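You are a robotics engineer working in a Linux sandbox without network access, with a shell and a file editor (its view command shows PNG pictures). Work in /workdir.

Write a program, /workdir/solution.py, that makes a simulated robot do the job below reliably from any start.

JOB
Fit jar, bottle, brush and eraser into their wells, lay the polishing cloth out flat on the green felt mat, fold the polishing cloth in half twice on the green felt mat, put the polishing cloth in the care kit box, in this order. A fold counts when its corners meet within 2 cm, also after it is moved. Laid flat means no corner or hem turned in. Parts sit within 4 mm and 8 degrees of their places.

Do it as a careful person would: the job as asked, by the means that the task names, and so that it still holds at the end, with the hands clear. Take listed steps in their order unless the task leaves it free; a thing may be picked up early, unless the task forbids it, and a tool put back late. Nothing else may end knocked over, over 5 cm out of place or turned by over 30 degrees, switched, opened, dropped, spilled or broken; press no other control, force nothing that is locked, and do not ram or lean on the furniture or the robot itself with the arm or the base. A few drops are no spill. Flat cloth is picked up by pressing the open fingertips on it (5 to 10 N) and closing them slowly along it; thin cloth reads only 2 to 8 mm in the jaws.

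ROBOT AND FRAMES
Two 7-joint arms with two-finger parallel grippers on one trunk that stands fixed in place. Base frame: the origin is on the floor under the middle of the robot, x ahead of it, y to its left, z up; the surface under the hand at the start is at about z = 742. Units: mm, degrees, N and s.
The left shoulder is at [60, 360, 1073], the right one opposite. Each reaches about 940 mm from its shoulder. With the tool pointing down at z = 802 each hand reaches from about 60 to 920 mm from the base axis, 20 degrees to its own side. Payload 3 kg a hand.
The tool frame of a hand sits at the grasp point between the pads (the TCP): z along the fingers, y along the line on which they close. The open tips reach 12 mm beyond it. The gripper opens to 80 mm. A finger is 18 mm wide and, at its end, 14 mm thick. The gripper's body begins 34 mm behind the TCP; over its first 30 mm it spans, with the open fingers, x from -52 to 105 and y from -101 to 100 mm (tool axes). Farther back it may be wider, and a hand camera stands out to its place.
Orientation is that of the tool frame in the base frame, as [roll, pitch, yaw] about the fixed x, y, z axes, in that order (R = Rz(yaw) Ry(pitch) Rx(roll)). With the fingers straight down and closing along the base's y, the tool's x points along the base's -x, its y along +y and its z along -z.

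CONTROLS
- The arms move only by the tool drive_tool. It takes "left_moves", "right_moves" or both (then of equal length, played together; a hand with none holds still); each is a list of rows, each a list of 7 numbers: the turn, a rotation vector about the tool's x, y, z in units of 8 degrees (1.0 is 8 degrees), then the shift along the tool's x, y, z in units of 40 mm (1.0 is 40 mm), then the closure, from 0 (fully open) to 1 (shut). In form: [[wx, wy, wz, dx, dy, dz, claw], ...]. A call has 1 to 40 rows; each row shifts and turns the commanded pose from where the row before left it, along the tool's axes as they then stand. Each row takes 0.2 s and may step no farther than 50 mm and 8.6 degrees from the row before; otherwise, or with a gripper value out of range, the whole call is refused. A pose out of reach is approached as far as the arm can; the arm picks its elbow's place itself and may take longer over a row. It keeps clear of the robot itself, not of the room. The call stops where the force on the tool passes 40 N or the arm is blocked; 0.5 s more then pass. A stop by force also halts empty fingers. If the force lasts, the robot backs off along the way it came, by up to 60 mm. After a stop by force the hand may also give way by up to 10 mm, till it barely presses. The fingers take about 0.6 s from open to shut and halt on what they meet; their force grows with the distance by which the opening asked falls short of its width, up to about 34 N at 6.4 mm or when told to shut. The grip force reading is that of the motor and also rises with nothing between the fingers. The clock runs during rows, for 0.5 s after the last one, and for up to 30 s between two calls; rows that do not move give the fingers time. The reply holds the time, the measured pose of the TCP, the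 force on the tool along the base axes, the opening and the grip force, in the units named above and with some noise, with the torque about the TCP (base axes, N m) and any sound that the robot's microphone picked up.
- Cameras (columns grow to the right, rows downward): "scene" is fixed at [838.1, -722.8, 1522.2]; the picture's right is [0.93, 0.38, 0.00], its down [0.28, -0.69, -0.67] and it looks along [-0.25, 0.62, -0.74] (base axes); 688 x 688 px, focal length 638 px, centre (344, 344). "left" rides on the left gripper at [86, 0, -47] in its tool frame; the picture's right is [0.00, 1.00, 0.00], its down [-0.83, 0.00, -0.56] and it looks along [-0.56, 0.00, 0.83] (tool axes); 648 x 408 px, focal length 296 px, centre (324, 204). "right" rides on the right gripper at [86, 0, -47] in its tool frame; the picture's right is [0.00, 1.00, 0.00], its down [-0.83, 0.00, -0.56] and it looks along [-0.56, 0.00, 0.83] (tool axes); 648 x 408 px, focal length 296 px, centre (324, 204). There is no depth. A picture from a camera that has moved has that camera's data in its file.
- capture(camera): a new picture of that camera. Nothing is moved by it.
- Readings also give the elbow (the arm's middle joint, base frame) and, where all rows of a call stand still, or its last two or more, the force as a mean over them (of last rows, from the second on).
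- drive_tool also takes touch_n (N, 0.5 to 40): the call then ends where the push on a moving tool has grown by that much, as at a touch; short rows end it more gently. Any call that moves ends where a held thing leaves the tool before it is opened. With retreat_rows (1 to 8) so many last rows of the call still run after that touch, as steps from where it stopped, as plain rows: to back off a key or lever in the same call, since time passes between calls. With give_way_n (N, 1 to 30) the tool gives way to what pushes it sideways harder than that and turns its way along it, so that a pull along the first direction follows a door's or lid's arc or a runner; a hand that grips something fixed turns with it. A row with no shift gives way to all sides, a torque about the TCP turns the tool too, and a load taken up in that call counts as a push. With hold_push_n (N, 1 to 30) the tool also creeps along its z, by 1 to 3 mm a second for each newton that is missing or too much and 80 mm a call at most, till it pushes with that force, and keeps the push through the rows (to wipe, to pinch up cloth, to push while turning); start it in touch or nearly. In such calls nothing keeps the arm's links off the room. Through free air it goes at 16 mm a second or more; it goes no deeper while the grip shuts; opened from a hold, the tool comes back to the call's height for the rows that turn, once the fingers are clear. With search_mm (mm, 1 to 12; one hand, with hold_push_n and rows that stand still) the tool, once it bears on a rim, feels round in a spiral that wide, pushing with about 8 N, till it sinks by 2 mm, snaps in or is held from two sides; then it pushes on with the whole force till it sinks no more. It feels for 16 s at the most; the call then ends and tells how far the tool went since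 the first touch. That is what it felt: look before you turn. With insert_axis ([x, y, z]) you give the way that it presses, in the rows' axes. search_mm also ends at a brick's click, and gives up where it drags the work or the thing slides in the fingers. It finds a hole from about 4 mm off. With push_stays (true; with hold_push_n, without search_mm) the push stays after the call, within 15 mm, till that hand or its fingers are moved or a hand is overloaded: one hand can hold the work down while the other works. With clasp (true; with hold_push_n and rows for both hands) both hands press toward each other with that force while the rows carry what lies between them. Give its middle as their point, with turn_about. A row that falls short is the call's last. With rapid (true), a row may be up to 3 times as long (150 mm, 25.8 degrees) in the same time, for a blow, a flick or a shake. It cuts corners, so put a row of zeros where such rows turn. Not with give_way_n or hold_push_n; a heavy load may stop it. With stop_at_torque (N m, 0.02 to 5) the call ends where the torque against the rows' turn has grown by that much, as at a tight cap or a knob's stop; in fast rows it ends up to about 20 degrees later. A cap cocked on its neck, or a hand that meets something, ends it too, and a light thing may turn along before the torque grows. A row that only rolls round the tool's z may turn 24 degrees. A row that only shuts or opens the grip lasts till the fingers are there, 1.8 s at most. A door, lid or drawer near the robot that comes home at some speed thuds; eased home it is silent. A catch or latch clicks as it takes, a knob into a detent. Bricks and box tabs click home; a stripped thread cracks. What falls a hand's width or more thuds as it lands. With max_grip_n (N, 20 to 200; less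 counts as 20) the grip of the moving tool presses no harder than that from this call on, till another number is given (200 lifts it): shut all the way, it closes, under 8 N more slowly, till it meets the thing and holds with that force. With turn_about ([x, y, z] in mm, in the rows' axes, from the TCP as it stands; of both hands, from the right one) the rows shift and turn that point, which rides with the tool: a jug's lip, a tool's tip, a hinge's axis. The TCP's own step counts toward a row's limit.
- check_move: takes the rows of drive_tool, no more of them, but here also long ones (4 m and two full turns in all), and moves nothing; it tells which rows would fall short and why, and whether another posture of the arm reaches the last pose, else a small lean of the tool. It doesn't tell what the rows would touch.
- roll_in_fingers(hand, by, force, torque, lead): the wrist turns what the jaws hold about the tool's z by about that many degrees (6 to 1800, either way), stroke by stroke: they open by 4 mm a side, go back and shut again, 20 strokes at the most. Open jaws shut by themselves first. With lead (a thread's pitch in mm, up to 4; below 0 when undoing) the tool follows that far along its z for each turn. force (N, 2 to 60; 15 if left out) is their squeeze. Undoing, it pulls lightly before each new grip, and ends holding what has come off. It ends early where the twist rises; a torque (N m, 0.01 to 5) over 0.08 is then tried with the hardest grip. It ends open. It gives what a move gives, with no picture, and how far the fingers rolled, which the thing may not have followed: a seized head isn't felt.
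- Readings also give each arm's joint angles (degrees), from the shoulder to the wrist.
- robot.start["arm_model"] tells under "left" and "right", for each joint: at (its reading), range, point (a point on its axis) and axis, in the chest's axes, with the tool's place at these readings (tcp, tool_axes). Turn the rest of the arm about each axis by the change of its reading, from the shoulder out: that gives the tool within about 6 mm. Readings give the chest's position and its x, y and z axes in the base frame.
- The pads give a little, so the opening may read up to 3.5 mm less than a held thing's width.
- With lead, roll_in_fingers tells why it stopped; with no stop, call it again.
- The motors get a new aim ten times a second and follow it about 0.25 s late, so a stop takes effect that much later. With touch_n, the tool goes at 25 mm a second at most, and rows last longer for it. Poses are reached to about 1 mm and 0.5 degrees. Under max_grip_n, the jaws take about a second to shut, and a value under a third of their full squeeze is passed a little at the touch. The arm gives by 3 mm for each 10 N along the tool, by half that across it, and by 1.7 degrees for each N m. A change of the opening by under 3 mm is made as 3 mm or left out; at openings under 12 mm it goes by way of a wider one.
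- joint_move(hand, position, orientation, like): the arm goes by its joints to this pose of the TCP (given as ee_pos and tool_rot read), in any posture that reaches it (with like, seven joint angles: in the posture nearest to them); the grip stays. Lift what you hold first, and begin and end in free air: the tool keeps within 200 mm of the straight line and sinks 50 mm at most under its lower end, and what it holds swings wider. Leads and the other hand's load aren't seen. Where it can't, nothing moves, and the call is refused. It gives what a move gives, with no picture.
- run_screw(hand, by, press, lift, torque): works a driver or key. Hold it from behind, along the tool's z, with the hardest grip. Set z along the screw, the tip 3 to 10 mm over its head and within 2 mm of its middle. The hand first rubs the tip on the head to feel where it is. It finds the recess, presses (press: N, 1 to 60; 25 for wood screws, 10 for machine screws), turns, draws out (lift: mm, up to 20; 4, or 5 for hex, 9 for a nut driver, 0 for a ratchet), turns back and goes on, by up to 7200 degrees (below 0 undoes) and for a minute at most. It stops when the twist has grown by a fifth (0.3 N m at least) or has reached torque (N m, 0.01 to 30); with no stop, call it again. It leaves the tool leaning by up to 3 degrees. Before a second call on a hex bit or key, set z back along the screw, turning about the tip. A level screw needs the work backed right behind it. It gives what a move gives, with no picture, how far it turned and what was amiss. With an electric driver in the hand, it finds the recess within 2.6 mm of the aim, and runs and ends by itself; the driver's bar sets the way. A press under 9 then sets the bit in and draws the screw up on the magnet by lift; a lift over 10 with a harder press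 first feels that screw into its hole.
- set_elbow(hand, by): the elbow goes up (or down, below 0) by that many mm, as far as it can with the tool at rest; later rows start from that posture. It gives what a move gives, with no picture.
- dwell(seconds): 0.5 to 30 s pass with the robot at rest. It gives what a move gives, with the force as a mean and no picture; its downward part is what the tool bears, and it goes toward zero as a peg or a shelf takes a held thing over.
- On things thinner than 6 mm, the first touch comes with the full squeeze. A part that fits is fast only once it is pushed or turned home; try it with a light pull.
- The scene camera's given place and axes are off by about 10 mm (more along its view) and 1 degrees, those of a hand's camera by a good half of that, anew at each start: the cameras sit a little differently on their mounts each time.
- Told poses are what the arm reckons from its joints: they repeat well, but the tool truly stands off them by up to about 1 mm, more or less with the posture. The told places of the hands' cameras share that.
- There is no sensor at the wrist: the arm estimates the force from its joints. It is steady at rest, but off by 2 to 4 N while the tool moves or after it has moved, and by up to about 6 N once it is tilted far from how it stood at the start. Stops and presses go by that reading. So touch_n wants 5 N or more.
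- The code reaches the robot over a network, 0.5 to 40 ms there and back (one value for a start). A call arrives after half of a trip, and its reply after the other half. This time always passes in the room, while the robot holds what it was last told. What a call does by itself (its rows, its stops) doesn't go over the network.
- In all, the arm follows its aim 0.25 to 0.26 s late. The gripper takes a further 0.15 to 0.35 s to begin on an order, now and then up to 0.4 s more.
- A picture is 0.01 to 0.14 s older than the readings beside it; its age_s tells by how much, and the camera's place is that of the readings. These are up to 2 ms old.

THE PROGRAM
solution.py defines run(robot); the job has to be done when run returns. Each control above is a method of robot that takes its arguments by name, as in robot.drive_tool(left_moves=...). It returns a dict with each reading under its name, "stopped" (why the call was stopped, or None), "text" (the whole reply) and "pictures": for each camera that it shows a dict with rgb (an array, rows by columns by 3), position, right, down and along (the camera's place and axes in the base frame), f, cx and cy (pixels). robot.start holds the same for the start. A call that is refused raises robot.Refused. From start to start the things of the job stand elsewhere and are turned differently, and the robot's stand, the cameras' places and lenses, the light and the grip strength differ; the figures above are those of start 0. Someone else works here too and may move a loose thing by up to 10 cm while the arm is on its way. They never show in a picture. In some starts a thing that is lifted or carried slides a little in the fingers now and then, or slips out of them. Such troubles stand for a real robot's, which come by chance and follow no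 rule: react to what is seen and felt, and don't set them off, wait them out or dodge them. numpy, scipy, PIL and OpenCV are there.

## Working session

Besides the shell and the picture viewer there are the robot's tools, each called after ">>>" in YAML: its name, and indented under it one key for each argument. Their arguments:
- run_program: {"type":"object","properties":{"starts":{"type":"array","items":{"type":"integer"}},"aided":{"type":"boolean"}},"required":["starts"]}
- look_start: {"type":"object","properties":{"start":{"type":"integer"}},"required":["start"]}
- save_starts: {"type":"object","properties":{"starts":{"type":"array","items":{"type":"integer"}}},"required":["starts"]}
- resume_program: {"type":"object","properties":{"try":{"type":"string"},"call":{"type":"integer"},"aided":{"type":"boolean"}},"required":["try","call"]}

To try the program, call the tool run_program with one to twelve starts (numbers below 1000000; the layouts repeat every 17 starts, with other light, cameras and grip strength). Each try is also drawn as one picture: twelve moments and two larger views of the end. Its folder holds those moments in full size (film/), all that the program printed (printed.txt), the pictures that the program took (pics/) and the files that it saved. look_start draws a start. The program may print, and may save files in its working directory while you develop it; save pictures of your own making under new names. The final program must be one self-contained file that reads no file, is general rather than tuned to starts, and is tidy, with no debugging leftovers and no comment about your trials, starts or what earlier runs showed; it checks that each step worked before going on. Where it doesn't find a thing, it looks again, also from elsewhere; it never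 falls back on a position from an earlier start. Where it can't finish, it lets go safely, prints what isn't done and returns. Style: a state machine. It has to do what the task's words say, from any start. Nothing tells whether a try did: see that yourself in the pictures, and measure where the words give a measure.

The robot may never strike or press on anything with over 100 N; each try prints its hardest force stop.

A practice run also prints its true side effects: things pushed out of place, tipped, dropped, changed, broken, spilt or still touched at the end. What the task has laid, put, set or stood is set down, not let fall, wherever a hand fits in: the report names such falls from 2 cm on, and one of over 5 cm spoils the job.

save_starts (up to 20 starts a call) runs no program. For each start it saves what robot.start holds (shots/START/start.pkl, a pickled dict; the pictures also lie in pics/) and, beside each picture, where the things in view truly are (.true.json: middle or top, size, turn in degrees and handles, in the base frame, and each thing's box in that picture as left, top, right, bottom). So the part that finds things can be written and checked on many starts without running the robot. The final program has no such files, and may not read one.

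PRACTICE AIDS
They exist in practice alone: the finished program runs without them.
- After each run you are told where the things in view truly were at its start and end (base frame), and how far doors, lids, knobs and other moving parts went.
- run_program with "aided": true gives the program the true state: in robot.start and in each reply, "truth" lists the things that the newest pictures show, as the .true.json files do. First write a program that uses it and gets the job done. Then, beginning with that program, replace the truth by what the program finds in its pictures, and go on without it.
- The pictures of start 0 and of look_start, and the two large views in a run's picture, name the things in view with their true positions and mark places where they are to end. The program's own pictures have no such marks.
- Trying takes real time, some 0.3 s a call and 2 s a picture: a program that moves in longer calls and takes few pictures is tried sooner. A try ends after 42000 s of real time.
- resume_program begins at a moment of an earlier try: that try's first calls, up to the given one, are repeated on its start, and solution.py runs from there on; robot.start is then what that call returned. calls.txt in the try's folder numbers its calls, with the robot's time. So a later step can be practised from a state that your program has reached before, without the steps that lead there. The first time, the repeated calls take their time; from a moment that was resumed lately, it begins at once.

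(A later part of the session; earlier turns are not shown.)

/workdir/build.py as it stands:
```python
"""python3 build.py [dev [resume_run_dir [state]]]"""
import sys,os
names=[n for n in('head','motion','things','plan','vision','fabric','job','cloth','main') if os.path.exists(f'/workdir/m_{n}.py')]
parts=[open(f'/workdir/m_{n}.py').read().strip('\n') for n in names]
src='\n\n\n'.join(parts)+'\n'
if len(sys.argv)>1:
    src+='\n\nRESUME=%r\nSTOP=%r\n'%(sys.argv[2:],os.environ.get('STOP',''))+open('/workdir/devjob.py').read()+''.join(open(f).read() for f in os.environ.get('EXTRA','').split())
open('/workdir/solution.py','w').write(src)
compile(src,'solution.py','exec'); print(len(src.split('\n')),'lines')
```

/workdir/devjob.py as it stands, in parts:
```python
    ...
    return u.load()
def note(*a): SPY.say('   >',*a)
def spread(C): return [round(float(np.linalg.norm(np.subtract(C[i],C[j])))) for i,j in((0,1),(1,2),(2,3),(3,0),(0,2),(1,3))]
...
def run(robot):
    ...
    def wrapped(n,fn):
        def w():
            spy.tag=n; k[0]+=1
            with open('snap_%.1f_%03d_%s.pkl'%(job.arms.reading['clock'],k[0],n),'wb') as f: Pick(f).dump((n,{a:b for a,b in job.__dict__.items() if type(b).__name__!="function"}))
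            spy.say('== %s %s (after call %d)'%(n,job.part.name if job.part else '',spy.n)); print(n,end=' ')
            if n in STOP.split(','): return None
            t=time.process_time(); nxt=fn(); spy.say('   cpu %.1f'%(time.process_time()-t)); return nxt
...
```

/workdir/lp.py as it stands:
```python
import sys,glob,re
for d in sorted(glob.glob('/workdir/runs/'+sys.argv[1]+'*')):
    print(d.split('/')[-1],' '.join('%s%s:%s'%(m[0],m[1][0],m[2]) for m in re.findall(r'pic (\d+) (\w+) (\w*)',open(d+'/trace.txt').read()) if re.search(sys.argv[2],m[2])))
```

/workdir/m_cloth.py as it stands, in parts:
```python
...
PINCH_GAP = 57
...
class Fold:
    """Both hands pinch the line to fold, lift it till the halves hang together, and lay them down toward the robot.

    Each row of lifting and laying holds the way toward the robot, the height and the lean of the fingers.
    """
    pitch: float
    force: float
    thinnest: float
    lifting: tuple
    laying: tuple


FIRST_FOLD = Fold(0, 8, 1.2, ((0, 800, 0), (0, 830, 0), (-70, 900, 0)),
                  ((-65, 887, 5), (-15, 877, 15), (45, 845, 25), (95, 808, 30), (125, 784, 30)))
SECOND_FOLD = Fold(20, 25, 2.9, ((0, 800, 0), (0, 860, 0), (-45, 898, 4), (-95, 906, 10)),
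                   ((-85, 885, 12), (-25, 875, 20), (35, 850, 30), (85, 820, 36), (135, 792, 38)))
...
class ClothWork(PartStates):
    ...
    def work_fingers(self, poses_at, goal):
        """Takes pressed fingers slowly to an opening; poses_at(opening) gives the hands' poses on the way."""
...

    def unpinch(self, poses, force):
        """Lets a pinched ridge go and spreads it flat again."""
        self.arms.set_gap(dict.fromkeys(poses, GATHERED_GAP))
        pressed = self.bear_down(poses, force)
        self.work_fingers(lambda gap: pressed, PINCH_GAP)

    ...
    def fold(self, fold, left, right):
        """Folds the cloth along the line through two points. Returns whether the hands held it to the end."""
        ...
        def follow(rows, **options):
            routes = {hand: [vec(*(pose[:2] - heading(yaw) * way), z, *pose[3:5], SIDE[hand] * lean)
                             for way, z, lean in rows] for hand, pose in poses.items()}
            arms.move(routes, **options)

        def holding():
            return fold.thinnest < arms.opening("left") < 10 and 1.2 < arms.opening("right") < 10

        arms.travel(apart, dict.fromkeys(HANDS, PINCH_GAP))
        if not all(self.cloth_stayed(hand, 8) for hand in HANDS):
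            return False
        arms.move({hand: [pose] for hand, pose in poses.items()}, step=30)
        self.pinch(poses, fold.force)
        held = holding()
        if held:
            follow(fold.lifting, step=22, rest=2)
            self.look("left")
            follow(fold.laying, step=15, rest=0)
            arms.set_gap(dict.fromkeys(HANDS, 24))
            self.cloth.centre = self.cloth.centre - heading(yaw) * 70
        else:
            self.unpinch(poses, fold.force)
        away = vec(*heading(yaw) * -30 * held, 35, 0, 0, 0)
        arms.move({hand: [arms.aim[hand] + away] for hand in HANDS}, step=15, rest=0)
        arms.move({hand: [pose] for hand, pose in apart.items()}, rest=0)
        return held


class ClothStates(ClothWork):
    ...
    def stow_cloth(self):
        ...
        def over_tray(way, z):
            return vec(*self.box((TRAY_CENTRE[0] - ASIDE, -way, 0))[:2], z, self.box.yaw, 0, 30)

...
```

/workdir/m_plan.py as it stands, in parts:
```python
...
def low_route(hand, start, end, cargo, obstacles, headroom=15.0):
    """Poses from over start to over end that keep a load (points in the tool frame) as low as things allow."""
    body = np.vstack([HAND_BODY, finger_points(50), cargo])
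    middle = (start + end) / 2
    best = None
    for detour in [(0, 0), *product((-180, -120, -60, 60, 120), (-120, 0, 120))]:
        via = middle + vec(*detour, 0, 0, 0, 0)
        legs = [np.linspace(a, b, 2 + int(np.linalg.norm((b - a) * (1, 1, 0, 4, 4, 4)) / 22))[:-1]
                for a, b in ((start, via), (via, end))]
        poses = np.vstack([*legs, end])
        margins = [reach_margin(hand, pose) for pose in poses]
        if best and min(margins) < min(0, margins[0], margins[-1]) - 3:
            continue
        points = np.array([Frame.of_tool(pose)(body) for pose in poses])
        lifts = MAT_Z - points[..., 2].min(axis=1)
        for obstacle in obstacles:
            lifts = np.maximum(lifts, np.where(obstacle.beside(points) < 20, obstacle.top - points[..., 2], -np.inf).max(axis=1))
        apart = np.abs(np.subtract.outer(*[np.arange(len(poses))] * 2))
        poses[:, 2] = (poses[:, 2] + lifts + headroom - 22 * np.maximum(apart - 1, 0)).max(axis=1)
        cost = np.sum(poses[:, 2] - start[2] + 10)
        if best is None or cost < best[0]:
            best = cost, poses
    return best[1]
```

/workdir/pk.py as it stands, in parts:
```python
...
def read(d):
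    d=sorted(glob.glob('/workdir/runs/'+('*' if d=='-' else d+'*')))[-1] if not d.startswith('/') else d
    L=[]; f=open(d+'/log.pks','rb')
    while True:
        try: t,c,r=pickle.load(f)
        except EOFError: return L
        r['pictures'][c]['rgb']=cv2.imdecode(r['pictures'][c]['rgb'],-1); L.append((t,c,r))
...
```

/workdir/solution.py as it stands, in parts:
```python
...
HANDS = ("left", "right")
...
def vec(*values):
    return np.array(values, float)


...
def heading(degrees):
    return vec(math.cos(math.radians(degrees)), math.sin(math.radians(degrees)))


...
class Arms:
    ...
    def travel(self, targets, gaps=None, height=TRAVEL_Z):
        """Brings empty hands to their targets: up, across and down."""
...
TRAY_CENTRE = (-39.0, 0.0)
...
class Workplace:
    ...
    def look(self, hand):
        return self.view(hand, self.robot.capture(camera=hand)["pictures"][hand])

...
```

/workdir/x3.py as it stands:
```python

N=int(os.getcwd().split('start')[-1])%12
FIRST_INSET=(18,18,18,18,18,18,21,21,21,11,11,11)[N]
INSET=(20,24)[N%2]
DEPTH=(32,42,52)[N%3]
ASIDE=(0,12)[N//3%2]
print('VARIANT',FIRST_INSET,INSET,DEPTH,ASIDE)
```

View /workdir/v/a.jpg

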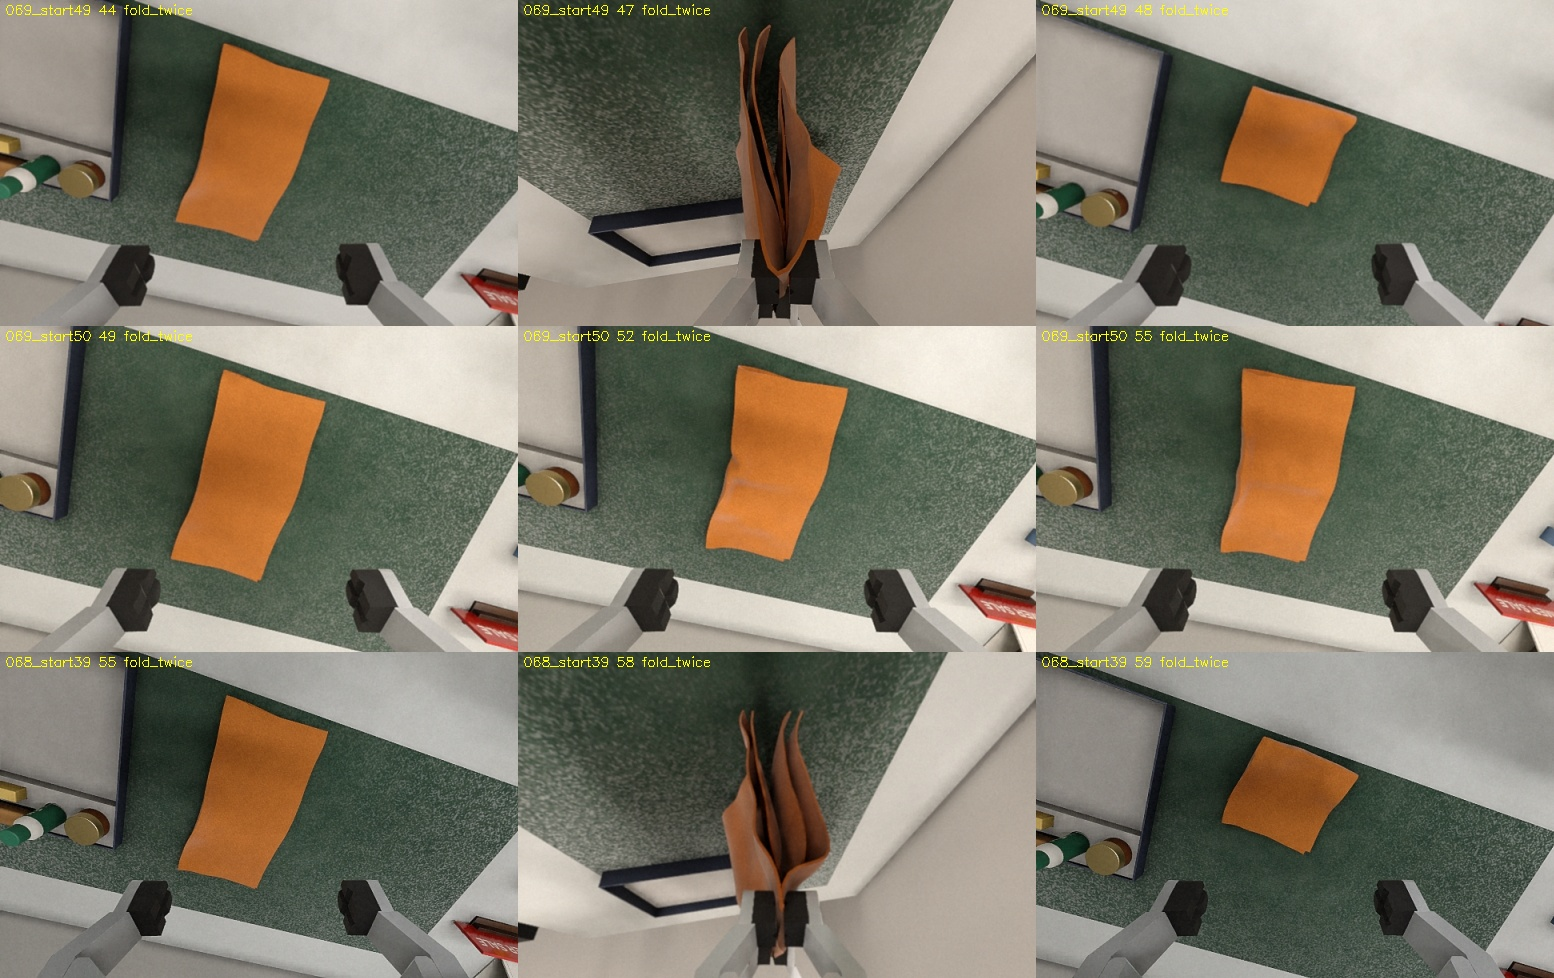

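```bash
cd /workdir && cat x2.py | head -60; for d in $(ls runs | cut -c1-3 | sort -u | sed -n '8,67p'); do f=$(ls -d runs/$d* | head -1); n=$(ls -d runs/$d* | wc -l); echo "$d n=$n $(basename $f | cut -c5-) $(head -c 150 $f/printed.txt | tr '\n' ' ')"; done
```

```text
def tr(job,tag,hand='left'):
    SPY.tag=tag; job.look(hand); t=SPY.known.get('polishing cloth'); print('\n',tag,t[0],spread(t[0]),t[2:],[job.arms.opening(h) for h in HANDS],np.array([job.arms.force(h)[2] for h in HANDS]),end='')
def bear(a,poses,force):
    touch={h:MAT_Z+14.5+p[4]/10 for h,p in poses.items()}
    a.move({h:[at_height(p,touch[h]+3)] for h,p in poses.items()},step=15)
    Q={h:at_height(p,touch[h]-.55*force) for h,p in poses.items()}
    a.move({h:[p] for h,p in Q.items()},step=3); return Q
def close(a,Q,*stages):
    for gap in stages:
        for _ in range(5):
            now=max(a.opening(h) for h in Q)
            if gap and now<gap+3: break
            gaps=np.linspace(now,gap,1+max(1,round((now-gap)/5)))[1:] if gap else [0]
            if not a.play({h:[Q[h]]*len(gaps) for h in Q},dict.fromkeys(Q,gaps),max_grip_n=200 if gap else 20): break
            a.move({h:[Q[h]] for h in Q},gaps={h:a.opening(h) for h in Q})
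        a.gap.update(dict.fromkeys(Q,gap))
def lay(job,P,u,path=SECOND_FOLD.path):
    a=job.arms
    def W(rows): return {h:[vec(*(P[h][:2]+u*s),z,*P[h][3:5],sd*t) for s,z,t in rows] for h,sd in zip(HANDS,(1,-1))}
    a.move(W(path[:4]),step=22,rest=2); tr(job,'hang'); job.look('right')
    a.move(W(path[4:6]),step=15,rest=0); tr(job,'drag'); a.move(W(path[6:]),step=15,rest=0); tr(job,'down')
    a.set_gap(dict.fromkeys(HANDS,24)); a.move(W([(150,815,30)]),step=15,rest=0)
    a.move({h:[at_height(P[h],TRAVEL_Z)-vec(*heading(P[h][3])*50,0,0,0,0)] for h in HANDS},rest=0); tr(job,'end')
VAR={66:(14,42,58,20,23,20),67:(12,44,58,26,23,20)}
PATH={66:((0,800,0),(0,860,0),(-50,898,0),(-110,906,0),(-100,888,0),(-35,884,0),(0,862,8),(30,838,15),(65,808,25),(95,790,30),(120,784,30)),
67:((0,800,0),(0,860,0),(-50,898,0),(-110,906,0),(-100,885,10),(-40,875,20),(20,850,30),(70,820,36),(120,792,38))}
def fold_twice(self):
    n=int(os.path.basename(os.getcwd())[:3]); a=self.arms
    il,ir,gap,force,stop,pitch=VAR[n]
    c=self.see_cloth(); K=c.corners(c.yaw); L=(K[0]+K[3])/2; R=(K[1]+K[2])/2; d=unit(R-L); yaw=bearing(d)+90; u=-heading(yaw)
    print('width',np.linalg.norm(L-R),yaw,L,R)
    P={'left':vec(*(L+d*il),790,yaw-90,pitch,-force/32),'right':vec(*(R-d*ir),790,yaw+90,pitch,force/32)}
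    a.travel({h:at_height(P[h],TRAVEL_Z)-vec(*heading(P[h][3])*50,0,0,0,0) for h in HANDS},dict.fromkeys(HANDS,gap))
    a.move({h:[P[h]] for h in P},step=30)
    Q=bear(a,P,force); close(a,Q,stop); tr(self,'gathered'); self.look('right')
    Q={h:at_height(p,MAT_Z+14.5+pitch/10+2) for h,p in P.items()}
    a.move({h:[Q[h]] for h in Q},step=4)
    close(a,Q,0); tr(self,'shut'); self.look('right')
    lay(self,P,u,PATH[n])
ClothStates.fold_twice=fold_twice
009 n=1 start10 0 #1 ([[623, 332, 744], [550, 220, 743], [834, 187, 743], [899, 280, 749]], 774.0, 0.39, {}) t #4 ([[623, 332, 744], [550, 220, 743], [834, 187, 743],
010 n=1 start10 0 #1 ([[623, 332, 744], [550, 220, 743], [834, 187, 743], [899, 280, 749]], 774.0, 0.39, {}) pinch {'left': (3.2, 755.9)} up1 #9 ([[550, 357, 876], [5
011 n=1 start10 0 #1 ([[623, 332, 744], [550, 220, 743], [834, 187, 743], [899, 280, 749]], 774.0, 0.39, {}) pinch {'left': (0.0, 756.8)} 
012 n=1 start10 0 #1 ([[623, 332, 744], [550, 220, 743], [834, 187, 743], [899, 280, 749]], 774.0, 0.39, {}) pressed #7 ([[623, 332, 744], [550, 220, 743], [834, 187,
013 n=1 start10 0 #1 ([[532, 133, 744], [547, -67, 743], [797, 55, 743], [825, 132, 748]], 776.0, 0.59, {}) slid #8 ([[535, 208, 744], [543, -58, 743], [797, 54, 743]
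014 n=1 start10 0 #1 ([[535, 374, 744], [526, 75, 743], [815, 74, 743], [828, 378, 746]], 759.0, 0.97, {}) centred #9 ([[533, 153, 744], [525, -147, 743], [816, -147,
015 n=1 start10 0 #1 ([[690, 158, 743], [688, -147, 745], [692, -142, 746], [692, 164, 745]], 763.0, 0.51, {}) pinch {'right': (2.0, 756.3)} pinched #7 ([[689, 154, 7
016 n=1 start10 0 #1 ([[690, 158, 743], [688, -147, 745], [692, -142, 746], [692, 164, 745]], 763.0, 0.51, {}) 60 #6 ([[691, 151, 743], [690, -136, 745], [693, -131, 
017 n=1 start10 0 #1 ([[690, 158, 743], [688, -147, 745], [692, -142, 746], [692, 164, 745]], 763.0, 0.51, {}) gather 2.8 [ 6.363e+02 -9.170e+01  7.567e+02 -0.000e+00
018 n=1 start10 0 #1 ([[690, 158, 743], [688, -147, 745], [692, -142, 746], [692, 164, 745]], 763.0, 0.51, {}) F3 #5 ([[690, 158, 743], [688, -147, 745], [692, -142, 
019 n=1 start10 hang #2 ([[701, 31, 750], [661, 1, 743], [682, -4, 747], [703, 41, 748]], 897.0, 0.13, {}) half #5 ([[696, 23, 743], [661, 2, 743], [682, -3, 743], [7
020 n=1 start10 0 #1 ([[690, 158, 743], [688, -147, 745], [692, -142, 746], [692, 164, 745]], 763.0, 0.51, {}) near #3 ([[690, 158, 743], [688, -147, 745], [692, -142
021 n=1 start10 0 #1 ([[690, 158, 743], [688, -147, 745], [692, -142, 746], [692, 164, 745]], 763.0, 0.51, {}) over #4 ([[690, 158, 743], [688, -147, 745], [692, -142
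022 n=1 start10 0 #1 ([[690, 158, 743], [688, -147, 745], [692, -142, 746], [692, 164, 745]], 763.0, 0.51, {}) 45 #6 ([[600, 161, 743], [807, -60, 745], [806, -55, 74
023 n=1 start10 0 #1 ([[533, 75, 743], [837, 62, 745], [832, 66, 746], [527, 77, 745]], 763.0, 0.51, {}) gather {'left': (3.6, 37.5, [687.9, 36.9, 759.0, -92.5, 19.7,
024 n=1 start10 0 #1 ([[533, 75, 743], [837, 62, 745], [832, 66, 746], [527, 77, 745]], 763.0, 0.51, {}) 60 #5 ([[545, 74, 743], [829, 60, 744], [825, 60, 746], [543,
025 n=1 start10 0 #1 ([[533, 75, 743], [837, 62, 745], [832, 66, 746], [527, 77, 745]], 763.0, 0.51, {}) nearly #8 ([[533, 75, 743], [837, 62, 745], [832, 66, 746], [
026 n=1 start10 0 #1 ([[533, 75, 743], [837, 62, 745], [832, 66, 746], [527, 77, 745]], 763.0, 0.51, {}) nearly #9 ([[568, 68, 753], [832, 59, 745], [827, 63, 745], [
027 n=1 start10 0 #1 ([[533, 75, 743], [837, 62, 745], [832, 66, 746], [527, 77, 745]], 763.0, 0.51, {}) nearly #8 ([[528, 72, 743], [834, 63, 745], [830, 67, 746], [
028 n=1 start10 0 #1 ([[533, 75, 743], [837, 62, 745], [832, 66, 746], [527, 77, 745]], 763.0, 0.51, {}) scoop {'left': (3.4, 42.7, [541.0, 50.7, 761.9, -92.8, 19.9, 
029 n=1 start10 /workdir/runs/029_start10 0 #1 ([[533, 75, 743], [837, 62, 745], [832, 66, 746], [527, 77, 745]], 763.0, 0.51, {}) pinched #5 ([[571, 77, 743], [810, 
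030 n=1 start10 hang #2 ([[759, 65, 775], [771, 40, 743], [783, 74, 780], [754, 65, 775]], 928.0, 0.11, {}) down #6 ([[692, 66, 745], [735, 40, 746], [699, 78, 745], 
031 n=1 start10 0 #1 ([[533, 75, 743], [837, 62, 745], [832, 66, 746], [527, 77, 745]], 763.0, 0.51, {}) {'left': array([679.22771544,  44.09892288,   0.        , -92
032 n=1 start10 0 #1 ([[533, 75, 743], [837, 62, 745], [832, 66, 746], [527, 77, 745]], 763.0, 0.51, {}) gather {'right': (4.4, 6.5, [677.4, -53.3, 758.5, 87.8, 20.2,
033 n=1 start10 up #2 ([[533, 39, 743], [830, 27, 745], [823, 27, 746], [531, 34, 747]], 811.0, 0.44, {}) 60 #9 ([[544, 47, 743], [823, 29, 745], [816, 30, 746], [543
034 n=1 start10 down #2 ([[693, 56, 743], [697, 49, 746], [696, 51, 746], [655, 57, 743]], 798.0, 0.22, {}) fold2 #9 ([[693, 55, 743], [701, 48, 746], [700, 52, 747],
035 n=1 start10 0 #1 ([[533, 75, 743], [837, 62, 745], [832, 66, 746], [527, 77, 745]], 763.0, 0.51, {}) 56 #8 ([[549, 77, 743], [828, 63, 745], [823, 66, 746], [543,
036 n=1 start10 0 #1 ([[533, 75, 743], [837, 62, 745], [832, 66, 746], [527, 77, 745]], 763.0, 0.51, {}) right #9 ([[534, 55, 743], [831, 43, 745], [826, 46, 745], [5
037 n=1 start10 0 #1 ([[533, 75, 743], [837, 62, 745], [832, 66, 746], [527, 77, 745]], 763.0, 0.51, {}) right #9 ([[533, 69, 743], [837, 55, 747], [821, 53, 745], [5
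038 n=1 start10 0 #1 ([[533, 75, 743], [837, 62, 745], [832, 66, 746], [527, 77, 745]], 763.0, 0.51, {}) 36 #7 ([[542, 74, 743], [828, 64, 745], [824, 67, 745], [537,
039 n=1 start10 0 #1 ([[533, 75, 743], [837, 62, 745], [832, 66, 746], [527, 77, 745]], 763.0, 0.51, {}) 36 #7 ([[543, 80, 743], [829, 68, 745], [825, 71, 746], [537,
040 n=1 start10 left12 #2 ([[551, 78, 743], [818, 68, 745], [813, 69, 746], [548, 76, 746]], 764.0, 0.46, {}) 12.4 5.4 [ 1.4 -1.  18.3] None left8 #4 ([[553, 79, 743]
041 n=1 start10 0 #1 ([[533, 75, 743], [837, 62, 745], [832, 66, 746], [527, 77, 745]], 763.0, 0.51, {}) s1 #6 ([[546, 75, 743], [824, 67, 745], [819, 69, 745], [541,
042 n=1 start10 0 #1 ([[533, 75, 743], [837, 62, 745], [832, 66, 746], [527, 77, 745]], 763.0, 0.51, {}) s1 #6 ([[543, 75, 743], [828, 63, 745], [822, 65, 745], [540,
043 n=1 start10 0 #1 ([[533, 75, 743], [837, 62, 745], [832, 66, 746], [527, 77, 745]], 763.0, 0.51, {}) s1 #7 ([[546, 76, 743], [825, 65, 745], [818, 67, 745], [541,
044 n=1 start10 0 #1 ([[533, 75, 743], [837, 62, 745], [832, 66, 746], [527, 77, 745]], 763.0, 0.51, {}) s1 #8 ([[544, 73, 743], [827, 64, 745], [825, 64, 746], [541,
045 n=1 start10 down #2 ([[689, 82, 745], [700, 74, 748], [699, 74, 750], [682, 81, 743]], 789.0, 0.26, {}) open #5 ([[690, 81, 745], [701, 73, 748], [699, 74, 749], 
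046 n=1 start10 jerk #2 ([[644, 83, 745], [655, 75, 748], [653, 75, 750], [638, 82, 743]], 790.0, 0.25, {}) [13.9, 2.8, 18.0, 6.4, 13.0, 19.1] out #5 ([[645, 83, 745]
047 n=1 start10 0 #1 ([[690, 81, 745], [701, 73, 748], [698, 74, 749], [683, 80, 743]], 761.0, 0.27, {}) tipped #5 ([[690, 81, 745], [697, 72, 749], [686, 73, 749], [
048 n=1 start10 hang #4 ([[672, 71, 786], [679, 72, 786], [675, 82, 802], [662, 60, 790]], 991.0, 0.11, {}) over #7 ([[648, -213, 796], [648, -208, 796], [642, -201, 
049 n=1 start10 0 #1 ([[690, 81, 745], [701, 73, 748], [698, 74, 749], [683, 80, 743]], 761.0, 0.27, {}) straddle #5 ([[690, 81, 745], [701, 73, 748], [698, 74, 749],
050 n=1 start10 turned #7 ([[538, 31, 745], [547, 42, 748], [545, 37, 749], [539, 24, 743]], 761.0, 0.26, {}) [14.5, 5.5, 15.5, 7.3, 10.0, 20.3] shut #15 ([[540, 25, 
051 n=1 start10 hang #2 ([[701, -255, 780], [711, -260, 780], [714, -262, 792], [683, -247, 785]], 939.0, 0.08, {}) [11.2, 12.5, 35.1, 20.3, 19.0, 31.3] down #5 ([[68
052 n=4 start1 jar left open 49.3 49.3 None rel (array([-0.3,  0.1, 12.7]), 0) (array([-0.8, -0.4, 13.5]), 0)    miss 0.40 left 0.1 [ 4.   0.1 -0.4] (array([ 0. ,  0
053 n=1 start2 [ 8.465e+02 -2.094e+02  9.574e+02  1.000e-01 -0.000e+00  0.000e+00] [116.2, 325.8, 1392.9] right_ee_pos: [846.5, -209.4, 957.4] right_tool_rot: [180.0
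054 n=6 start0 survey choose_part take_part carry_part stand_part choose_part take_part carry_part insert_part check_seat choose_part take_part carry_part insert_par
056 n=12 start18 survey choose_part search_part choose_part take_part carry_part stand_part let_go choose_part inspect_part choose_part take_part carry_part stand_part
057 n=6 start11 survey choose_part take_part carry_part let_go choose_part inspect_part choose_part take_part carry_part stand_part let_go choose_part inspect_part ch
058 n=1 start21 study_cloth smooth_cloth study_cloth smooth_cloth study_cloth smooth_cloth study_cloth smooth_cloth study_cloth smooth_cloth study_cloth smooth_cloth 
059 n=1 start21 fold_twice width 153.02042347346972 -0.936122241356685   over [[519, 75, 743], [825, 61, 744], [826, 65, 745], [519, 76, 746]] [306, 4, 307, 3, 307, 3
060 n=1 start21 fold_twice width 152.029602380589 -1.1306909512379804   ridge [[539, 77, 743], [807, 66, 744], [808, 71, 745], [539, 78, 746]] [268, 5, 269, 3, 269, 2
061 n=1 start21 fold_twice width 153.52035695633333 -0.9330735232184679   ridge [[538, 77, 743], [807, 67, 744], [807, 71, 745], [537, 79, 746]] [269, 4, 270, 4, 269,
062 n=1 start21 fold_twice width 152.52950534240907 -1.126984725477925 20 125 [669.8  62.1 901.7 -90.1  20.3   0. ] [669.7 -62.3 900.1  90.   20.1  -0.1] None 20 115 
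063 n=1 start21 fold_twice width 153.0130713370593 -0.7489217828238282 [673.5  71.5] [671.5 -81.5]   pressed [[522, 72, 743], [826, 54, 744], [828, 48, 745], [525, 69
064 n=1 start21 fold_twice width 152.52950534240907 -1.126984725477925 [673.5  72. ] [670.5 -80.5]   pressed [[521, 76, 743], [825, 61, 744], [825, 66, 745], [521, 77
065 n=1 start21 fold_twice width 153.00735276449953 -0.5617053325665466 [673.5  72. ] [672. -81.]   pressed [[520, 75, 743], [825, 61, 744], [825, 66, 745], [520, 77,
066 n=1 start21 fold_twice width 153.0294089382822 -1.123302714075436 [673.5  72. ] [670.5 -81. ]   gathered [[539, 75, 743], [809, 65, 744], [808, 70, 745], [539, 76
067 n=1 start21 fold_twice width 153.00735276449953 -0.5617053325665466 [673.5  72. ] [672. -81.]   gathered [[542, 77, 743], [812, 65, 744], [811, 70, 746], [541, 78
068 n=12 start37 survey choose_part take_part carry_part insert_part let_go choose_part take_part carry_part insert_part let_go choose_part take_part carry_part insert
069 n=12 start49 VARIANT 18 24 42 0 survey choose_part take_part carry_part insert_part insert_part let_go choose_part take_part carry_part insert_part let_go choose_p
```

```bash
cd /workdir && awk '/== take_part bottle/,0' runs/069_start55/trace.txt | grep -v 'care kit\|cloth\|cube\|block\|header\|felt' | cut -c1-220 | head -60; python3 lp.py 069_start55 .
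```

```text
== take_part bottle (after call 45)
#46 t=60.5 real 3 n=1   | r [757.6, -303.0, 890.8] [180.0, -0.1, -134.5] F[-0.1, -0.1, 1.0] o57.5 g0
#47 t=63.0 real 6 n=9   | r [753.2, 33.6, 890.1] [-179.9, 20.0, -149.8] F[-1.5, -1.5, 0.4] o57.5 g0
#48 pic 15 right take_part
#49 t=64.1 real 3 n=3   | r [753.6, 33.5, 854.6] [-179.9, 20.0, -149.8] F[-1.2, 0.8, -1.1] o57.5 g0
#50 pic 16 right take_part
#51 t=65.1 real 2 n=2   | r [753.8, 34.9, 830.0] [-179.9, 20.1, -149.8] F[0.4, 0.7, 0.6] o57.5 g0
#52 t=66.8 real 4 n=6 {'touch_n': 10}  | r [753.4, 34.7, 804.1] [-179.9, 20.0, -149.8] F[1.3, 0.3, 0.6] o57.5 g0
#53 t=68.5 real 5 n=1 {'max_grip_n': 30}  | r [753.3, 34.6, 804.4] [-179.9, 20.0, -150.3] F[1.0, 0.5, 0.7] o32.4 g30
#54 pic 17 right take_part
   cpu 0.5
== carry_part bottle (after call 54)
#55 t=72.7 real 16 n=26  stopped in row 18 (right hand): the held thing left the tool; the commanded pose is now the measured one | r [874.3, -282.6, 819.5] [179.8, 20.2, -150.2] F[-0.6, -0.2, -0.2] o20.0 g1
   cpu 0.1
== let_go bottle (after call 55)
#56 t=73.6 real 3 n=1   | r [874.3, -282.8, 819.5] [179.7, 20.2, -150.2] F[-0.6, 0.3, -0.3] o27.9 g0
#57 t=74.9 real 3 n=4   | r [874.1, -282.4, 890.0] [179.7, 20.2, -150.2] F[-1.6, -0.6, -0.3] o27.9 g0
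#58 pic 18 right let_go
     truth sole wash bottle [944, -220, 758]
   cpu 0.4
== choose_part bottle (after call 58)
   cpu 0.0
== inspect_part bottle (after call 58)
#59 t=76.0 real 2 n=1   | r [874.2, -282.5, 889.7] [179.7, 20.2, -150.2] F[-1.7, -0.4, -0.4] o27.9 g0
#60 t=78.7 real 6 n=11   | r [825.4, -230.0, 909.7] [179.9, 15.0, 132.5] F[-0.2, -0.6, 1.0] o80.0 g0
#61 pic 19 right inspect_part
#62 t=79.5 real 2 n=1   | r [825.5, -230.1, 910.0] [179.9, 15.0, 132.6] F[-0.1, -0.5, 0.9] o80.0 g0
#63 t=82.0 real 6 n=10   | r [808.8, -310.3, 910.6] [-179.7, 14.9, -157.3] F[1.0, 0.1, 0.7] o80.0 g0
#64 pic 20 right inspect_part
#65 t=82.8 real 2 n=1   | r [808.8, -310.3, 910.6] [-179.7, 14.8, -157.4] F[1.0, 0.1, 0.7] o80.0 g0
#66 t=85.1 real 6 n=12   | r [849.2, -259.5, 909.8] [180.0, -11.9, -95.0] F[1.3, -0.5, 2.0] o80.0 g0 right hand out of reach, approached as far as the arm can: row 9 (row 9: the arm is stretched; short by 6.0 mm and 4.0 
#67 t=85.8 real 3 n=4   | r [850.5, -257.3, 910.0] [-179.9, -13.0, -92.1] F[0.8, -0.5, 0.4] o80.0 g0 right hand out of reach, approached as far as the arm can: row 1 (row 1: the arm is stretched; short by 5.0 mm and 3.0 
#68 pic 21 right inspect_part
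   cpu 1.6
== choose_part bottle (after call 68)
   cpu 0.0
== take_part bottle (after call 68)
#69 t=88.5 real 6 n=1   | l [430.0, 419.5, 999.0] [-179.9, 0.2, -179.9] F[1.4, -0.2, 0.0] o80.0 g0 | r [850.4, -257.2, 910.1] [-179.9, -13.0, -92.2] F[0.6, -0.4, 0.4] o80.0 g0
#70 t=92.2 real 8 n=13   | l [430.0, 419.6, 999.9] [-179.9, 0.2, -179.9] F[1.5, 0.3, -0.9] o80.0 g0 | r [429.6, -439.4, 999.7] [-180.0, -0.1, 180.0] F[1.4, -1.5, -0.1] o80.0 g0
069_start55 0l:survey 1r:survey 2l:survey 3r:survey 4l:survey 5r:survey 6l:survey 7r:survey 8l:survey 9r:survey 10r:take_part 11r:take_part 12r:take_part 13r:insert_part 14r:let_go 15r:take_part 16r:take_part 17r:take_part 18r:let_go 19r:inspect_part 20r:inspect_part 21r:inspect_part
```

```bash
cd /workdir && grep -l 'held thing left' runs/*/trace.txt | while read f; do awk -v f=$f '/^==/{st=$2" "$3} /held thing left/{ if (st ~ /part/) print f, st, $0}' $f; done | cut -c6-230 | sed 's/the held thing left the tool; the commanded pose is now the measured one//; s/trace.txt//'
```

```text
054_start8/ insert_part jar #105 t=115.1 real 4 n=4  stopped in row 4 (right hand):  | l [429.8, 418.7, 998.6] [-179.6, 0.2, -179.8] F[0.6, -0.5
054_start9/ carry_part bottle #50 t=66.1 real 10 n=23  stopped in row 19 (right hand):  | r [721.7, -404.4, 832.9] [179.7, -0.1, -149.8] F[0.9, 
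056_start23/ carry_part brush #72 t=88.1 real 4 n=26  stopped in row 8 (right hand):  | r [777.1, -147.1, 788.7] [179.9, 0.0, -80.3] F[-0.7, -0.
056_start9/ carry_part jar #32 t=42.9 real 10 n=29  stopped in row 11 (right hand):  | r [709.1, -34.9, 824.8] [-179.9, 0.0, -135.2] F[-0.3, -0.
068_start39/ carry_part eraser #124 t=138.3 real 5 n=35  stopped in row 7 (right hand):  | r [633.7, 57.4, 794.5] [-179.9, 28.3, -97.6] F[-0.7, 
068_start44/ carry_part jar #32 t=43.4 real 9 n=12  stopped in row 12 (right hand):  | r [758.4, -253.9, 815.3] [179.8, -0.1, 164.7] F[0.7, -0.3
068_start48/ carry_part bottle #56 t=72.6 real 11 n=23  stopped in row 19 (right hand):  | r [728.8, -371.5, 869.8] [179.8, -0.2, -149.8] F[-1.9
069_start54/ carry_part eraser #142 t=196.3 real 13 n=28  stopped in row 19 (right hand):  | r [646.9, -226.0, 812.0] [179.9, 28.0, -168.6] F[1.
069_start55/ carry_part bottle #55 t=72.7 real 16 n=26  stopped in row 18 (right hand):  | r [874.3, -282.6, 819.5] [179.8, 20.2, -150.2] F[-0.6
```

```bash
cd /workdir && python3 - <<'E'
s=open('m_cloth.py').read()
s=s.replace('''FIRST_FOLD = Fold(0, 8, 1.2, ((0, 800, 0), (0, 830, 0), (-70, 900, 0)),
                  ((-65, 887, 5), (-15, 877, 15), (45, 845, 25), (95, 808, 30), (125, 784, 30)))
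SECOND_FOLD = Fold(20, 25, 2.9,''','''FIRST_FOLD = Fold(0, 57, 8, 1.2, ((0, 800, 0), (0, 830, 0), (-50, 900, 0)),
                  ((-20, 880, 0), (40, 830, 0), (100, 785, 0), (130, 763, 0)))
SECOND_FOLD = Fold(20, 57, 25, 2.6,''')
s=s.replace("    pitch: float\n    force: float","    pitch: float\n    gap: float\n    force: float")
s=s.replace("def unpinch(self, poses, force):","def unpinch(self, poses, force, gap=PINCH_GAP):").replace("self.work_fingers(lambda gap: pressed, PINCH_GAP)","self.work_fingers(lambda _: pressed, gap)")
s=s.replace("arms.travel(apart, dict.fromkeys(HANDS, PINCH_GAP))","arms.travel(apart, dict.fromkeys(HANDS, fold.gap))")
s=s.replace("self.unpinch(poses, fold.force)","self.unpinch(poses, fold.force, fold.gap)")
s=s.replace('''        held = holding()
        if held:
            follow(fold.lifting, step=22, rest=2)
            self.look("left")
''','''        held = holding()
        self.look("left"), self.look("right")
        if held:
            follow(fold.lifting, step=22, rest=2)
            self.look("left"), self.look("right")
''')
s=s.replace("away = vec(*heading(yaw) * -30 * held, 35, 0, 0, 0)","away = vec(*heading(yaw) * -0.8 * fold.laying[-1][2] * held, 35, 0, 0, 0)")
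s=s.replace("self.box((TRAY_CENTRE[0] - ASIDE, -way, 0))","self.box((TRAY_CENTRE[0] - ASIDE - 5, DEPTH - 32 - way, 0))")
open('m_cloth.py','w').write(s)
open('x3.py','w').write('''
N=int(os.getcwd().split('start')[-1])%12
INSET=(13,15)[N%2]
DEPTH=(32,42,52)[N%3]
ASIDE=0
if N>=6: SECOND_FOLD=Fold(20,76,25,2.6,((0,800,0),(0,852,0),(-45,889,4),(-95,897,10)),((-85,876,12),(-25,866,20),(35,843,30),(85,816,36),(130,790,38)))
print('VARIANT',INSET,DEPTH,SECOND_FOLD.gap)
''')
s=open('devjob.py').read()
s=s.replace("print(n,end=' ')","n in QUIET or print(n,end=' ')").replace("def note(*a)","QUIET=('choose_part','let_go','carry_part','study_cloth','take_part','survey','insert_part','turn_strip','turn_packet')\ndef note(*a)")
open('devjob.py','w').write(s)
s=open('m_plan.py').read()
s=s.replace("product((-180, -120, -60, 60, 120), (-120, 0, 120))","product((-180, -120, -60), (-120, 0, 120))")
open('m_plan.py','w').write(s)
E
EXTRA=x3.py python3 build.py dev && python3 -c "import ast;ast.parse(open('solution.py').read())" && cat dev_drop.py
```

```text
1712 lines
_carry=Job.carry_part; DROPPED=set()
def carry_part(self):
    hold,arms=self.hold,self.arms
    if hold.part in DROPPED or not hold.into_well: return _carry(self)
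    DROPPED.add(hold.part); rng=np.random.default_rng(int(self.robot.start['left_ee_pos'][0]*10)+len(DROPPED))
    start, obstacles = arms.aim[hold.hand], self.obstacles()
    _, hold.release = best_release(hold.hand, hold.part, hold.grip, hold.goal, obstacles, start[3])
    hover = raised(hold.release, 29)
    cargo = hold.grip.inverse()(np.vstack([band.vertices[::5] for band in LOOKS[hold.part]]))
    R=low_route(hold.hand, start, hover, cargo, obstacles)
    loc=self.box.inverse()(R[:,:3]); ok=[i for i in range(1,len(R)) if abs(loc[i,1]-100)<16 and abs(loc[i,0])<150 or (abs(loc[i,1])<100 and 50<loc[i,0]<95)] or [len(R)-2]
    k=int(rng.choice(ok)); arms.go(hold.hand,*R[:k+1],step=35)
    arms.go(hold.hand,R[k]+vec(*rng.uniform(-6,6,2),0,0,0,0)); arms.set_gap({hold.hand:min(80,arms.opening(hold.hand)+30)}); note('DROP',hold.part.name,loc[k])
    return self.let_go
Job.carry_part=carry_part
```

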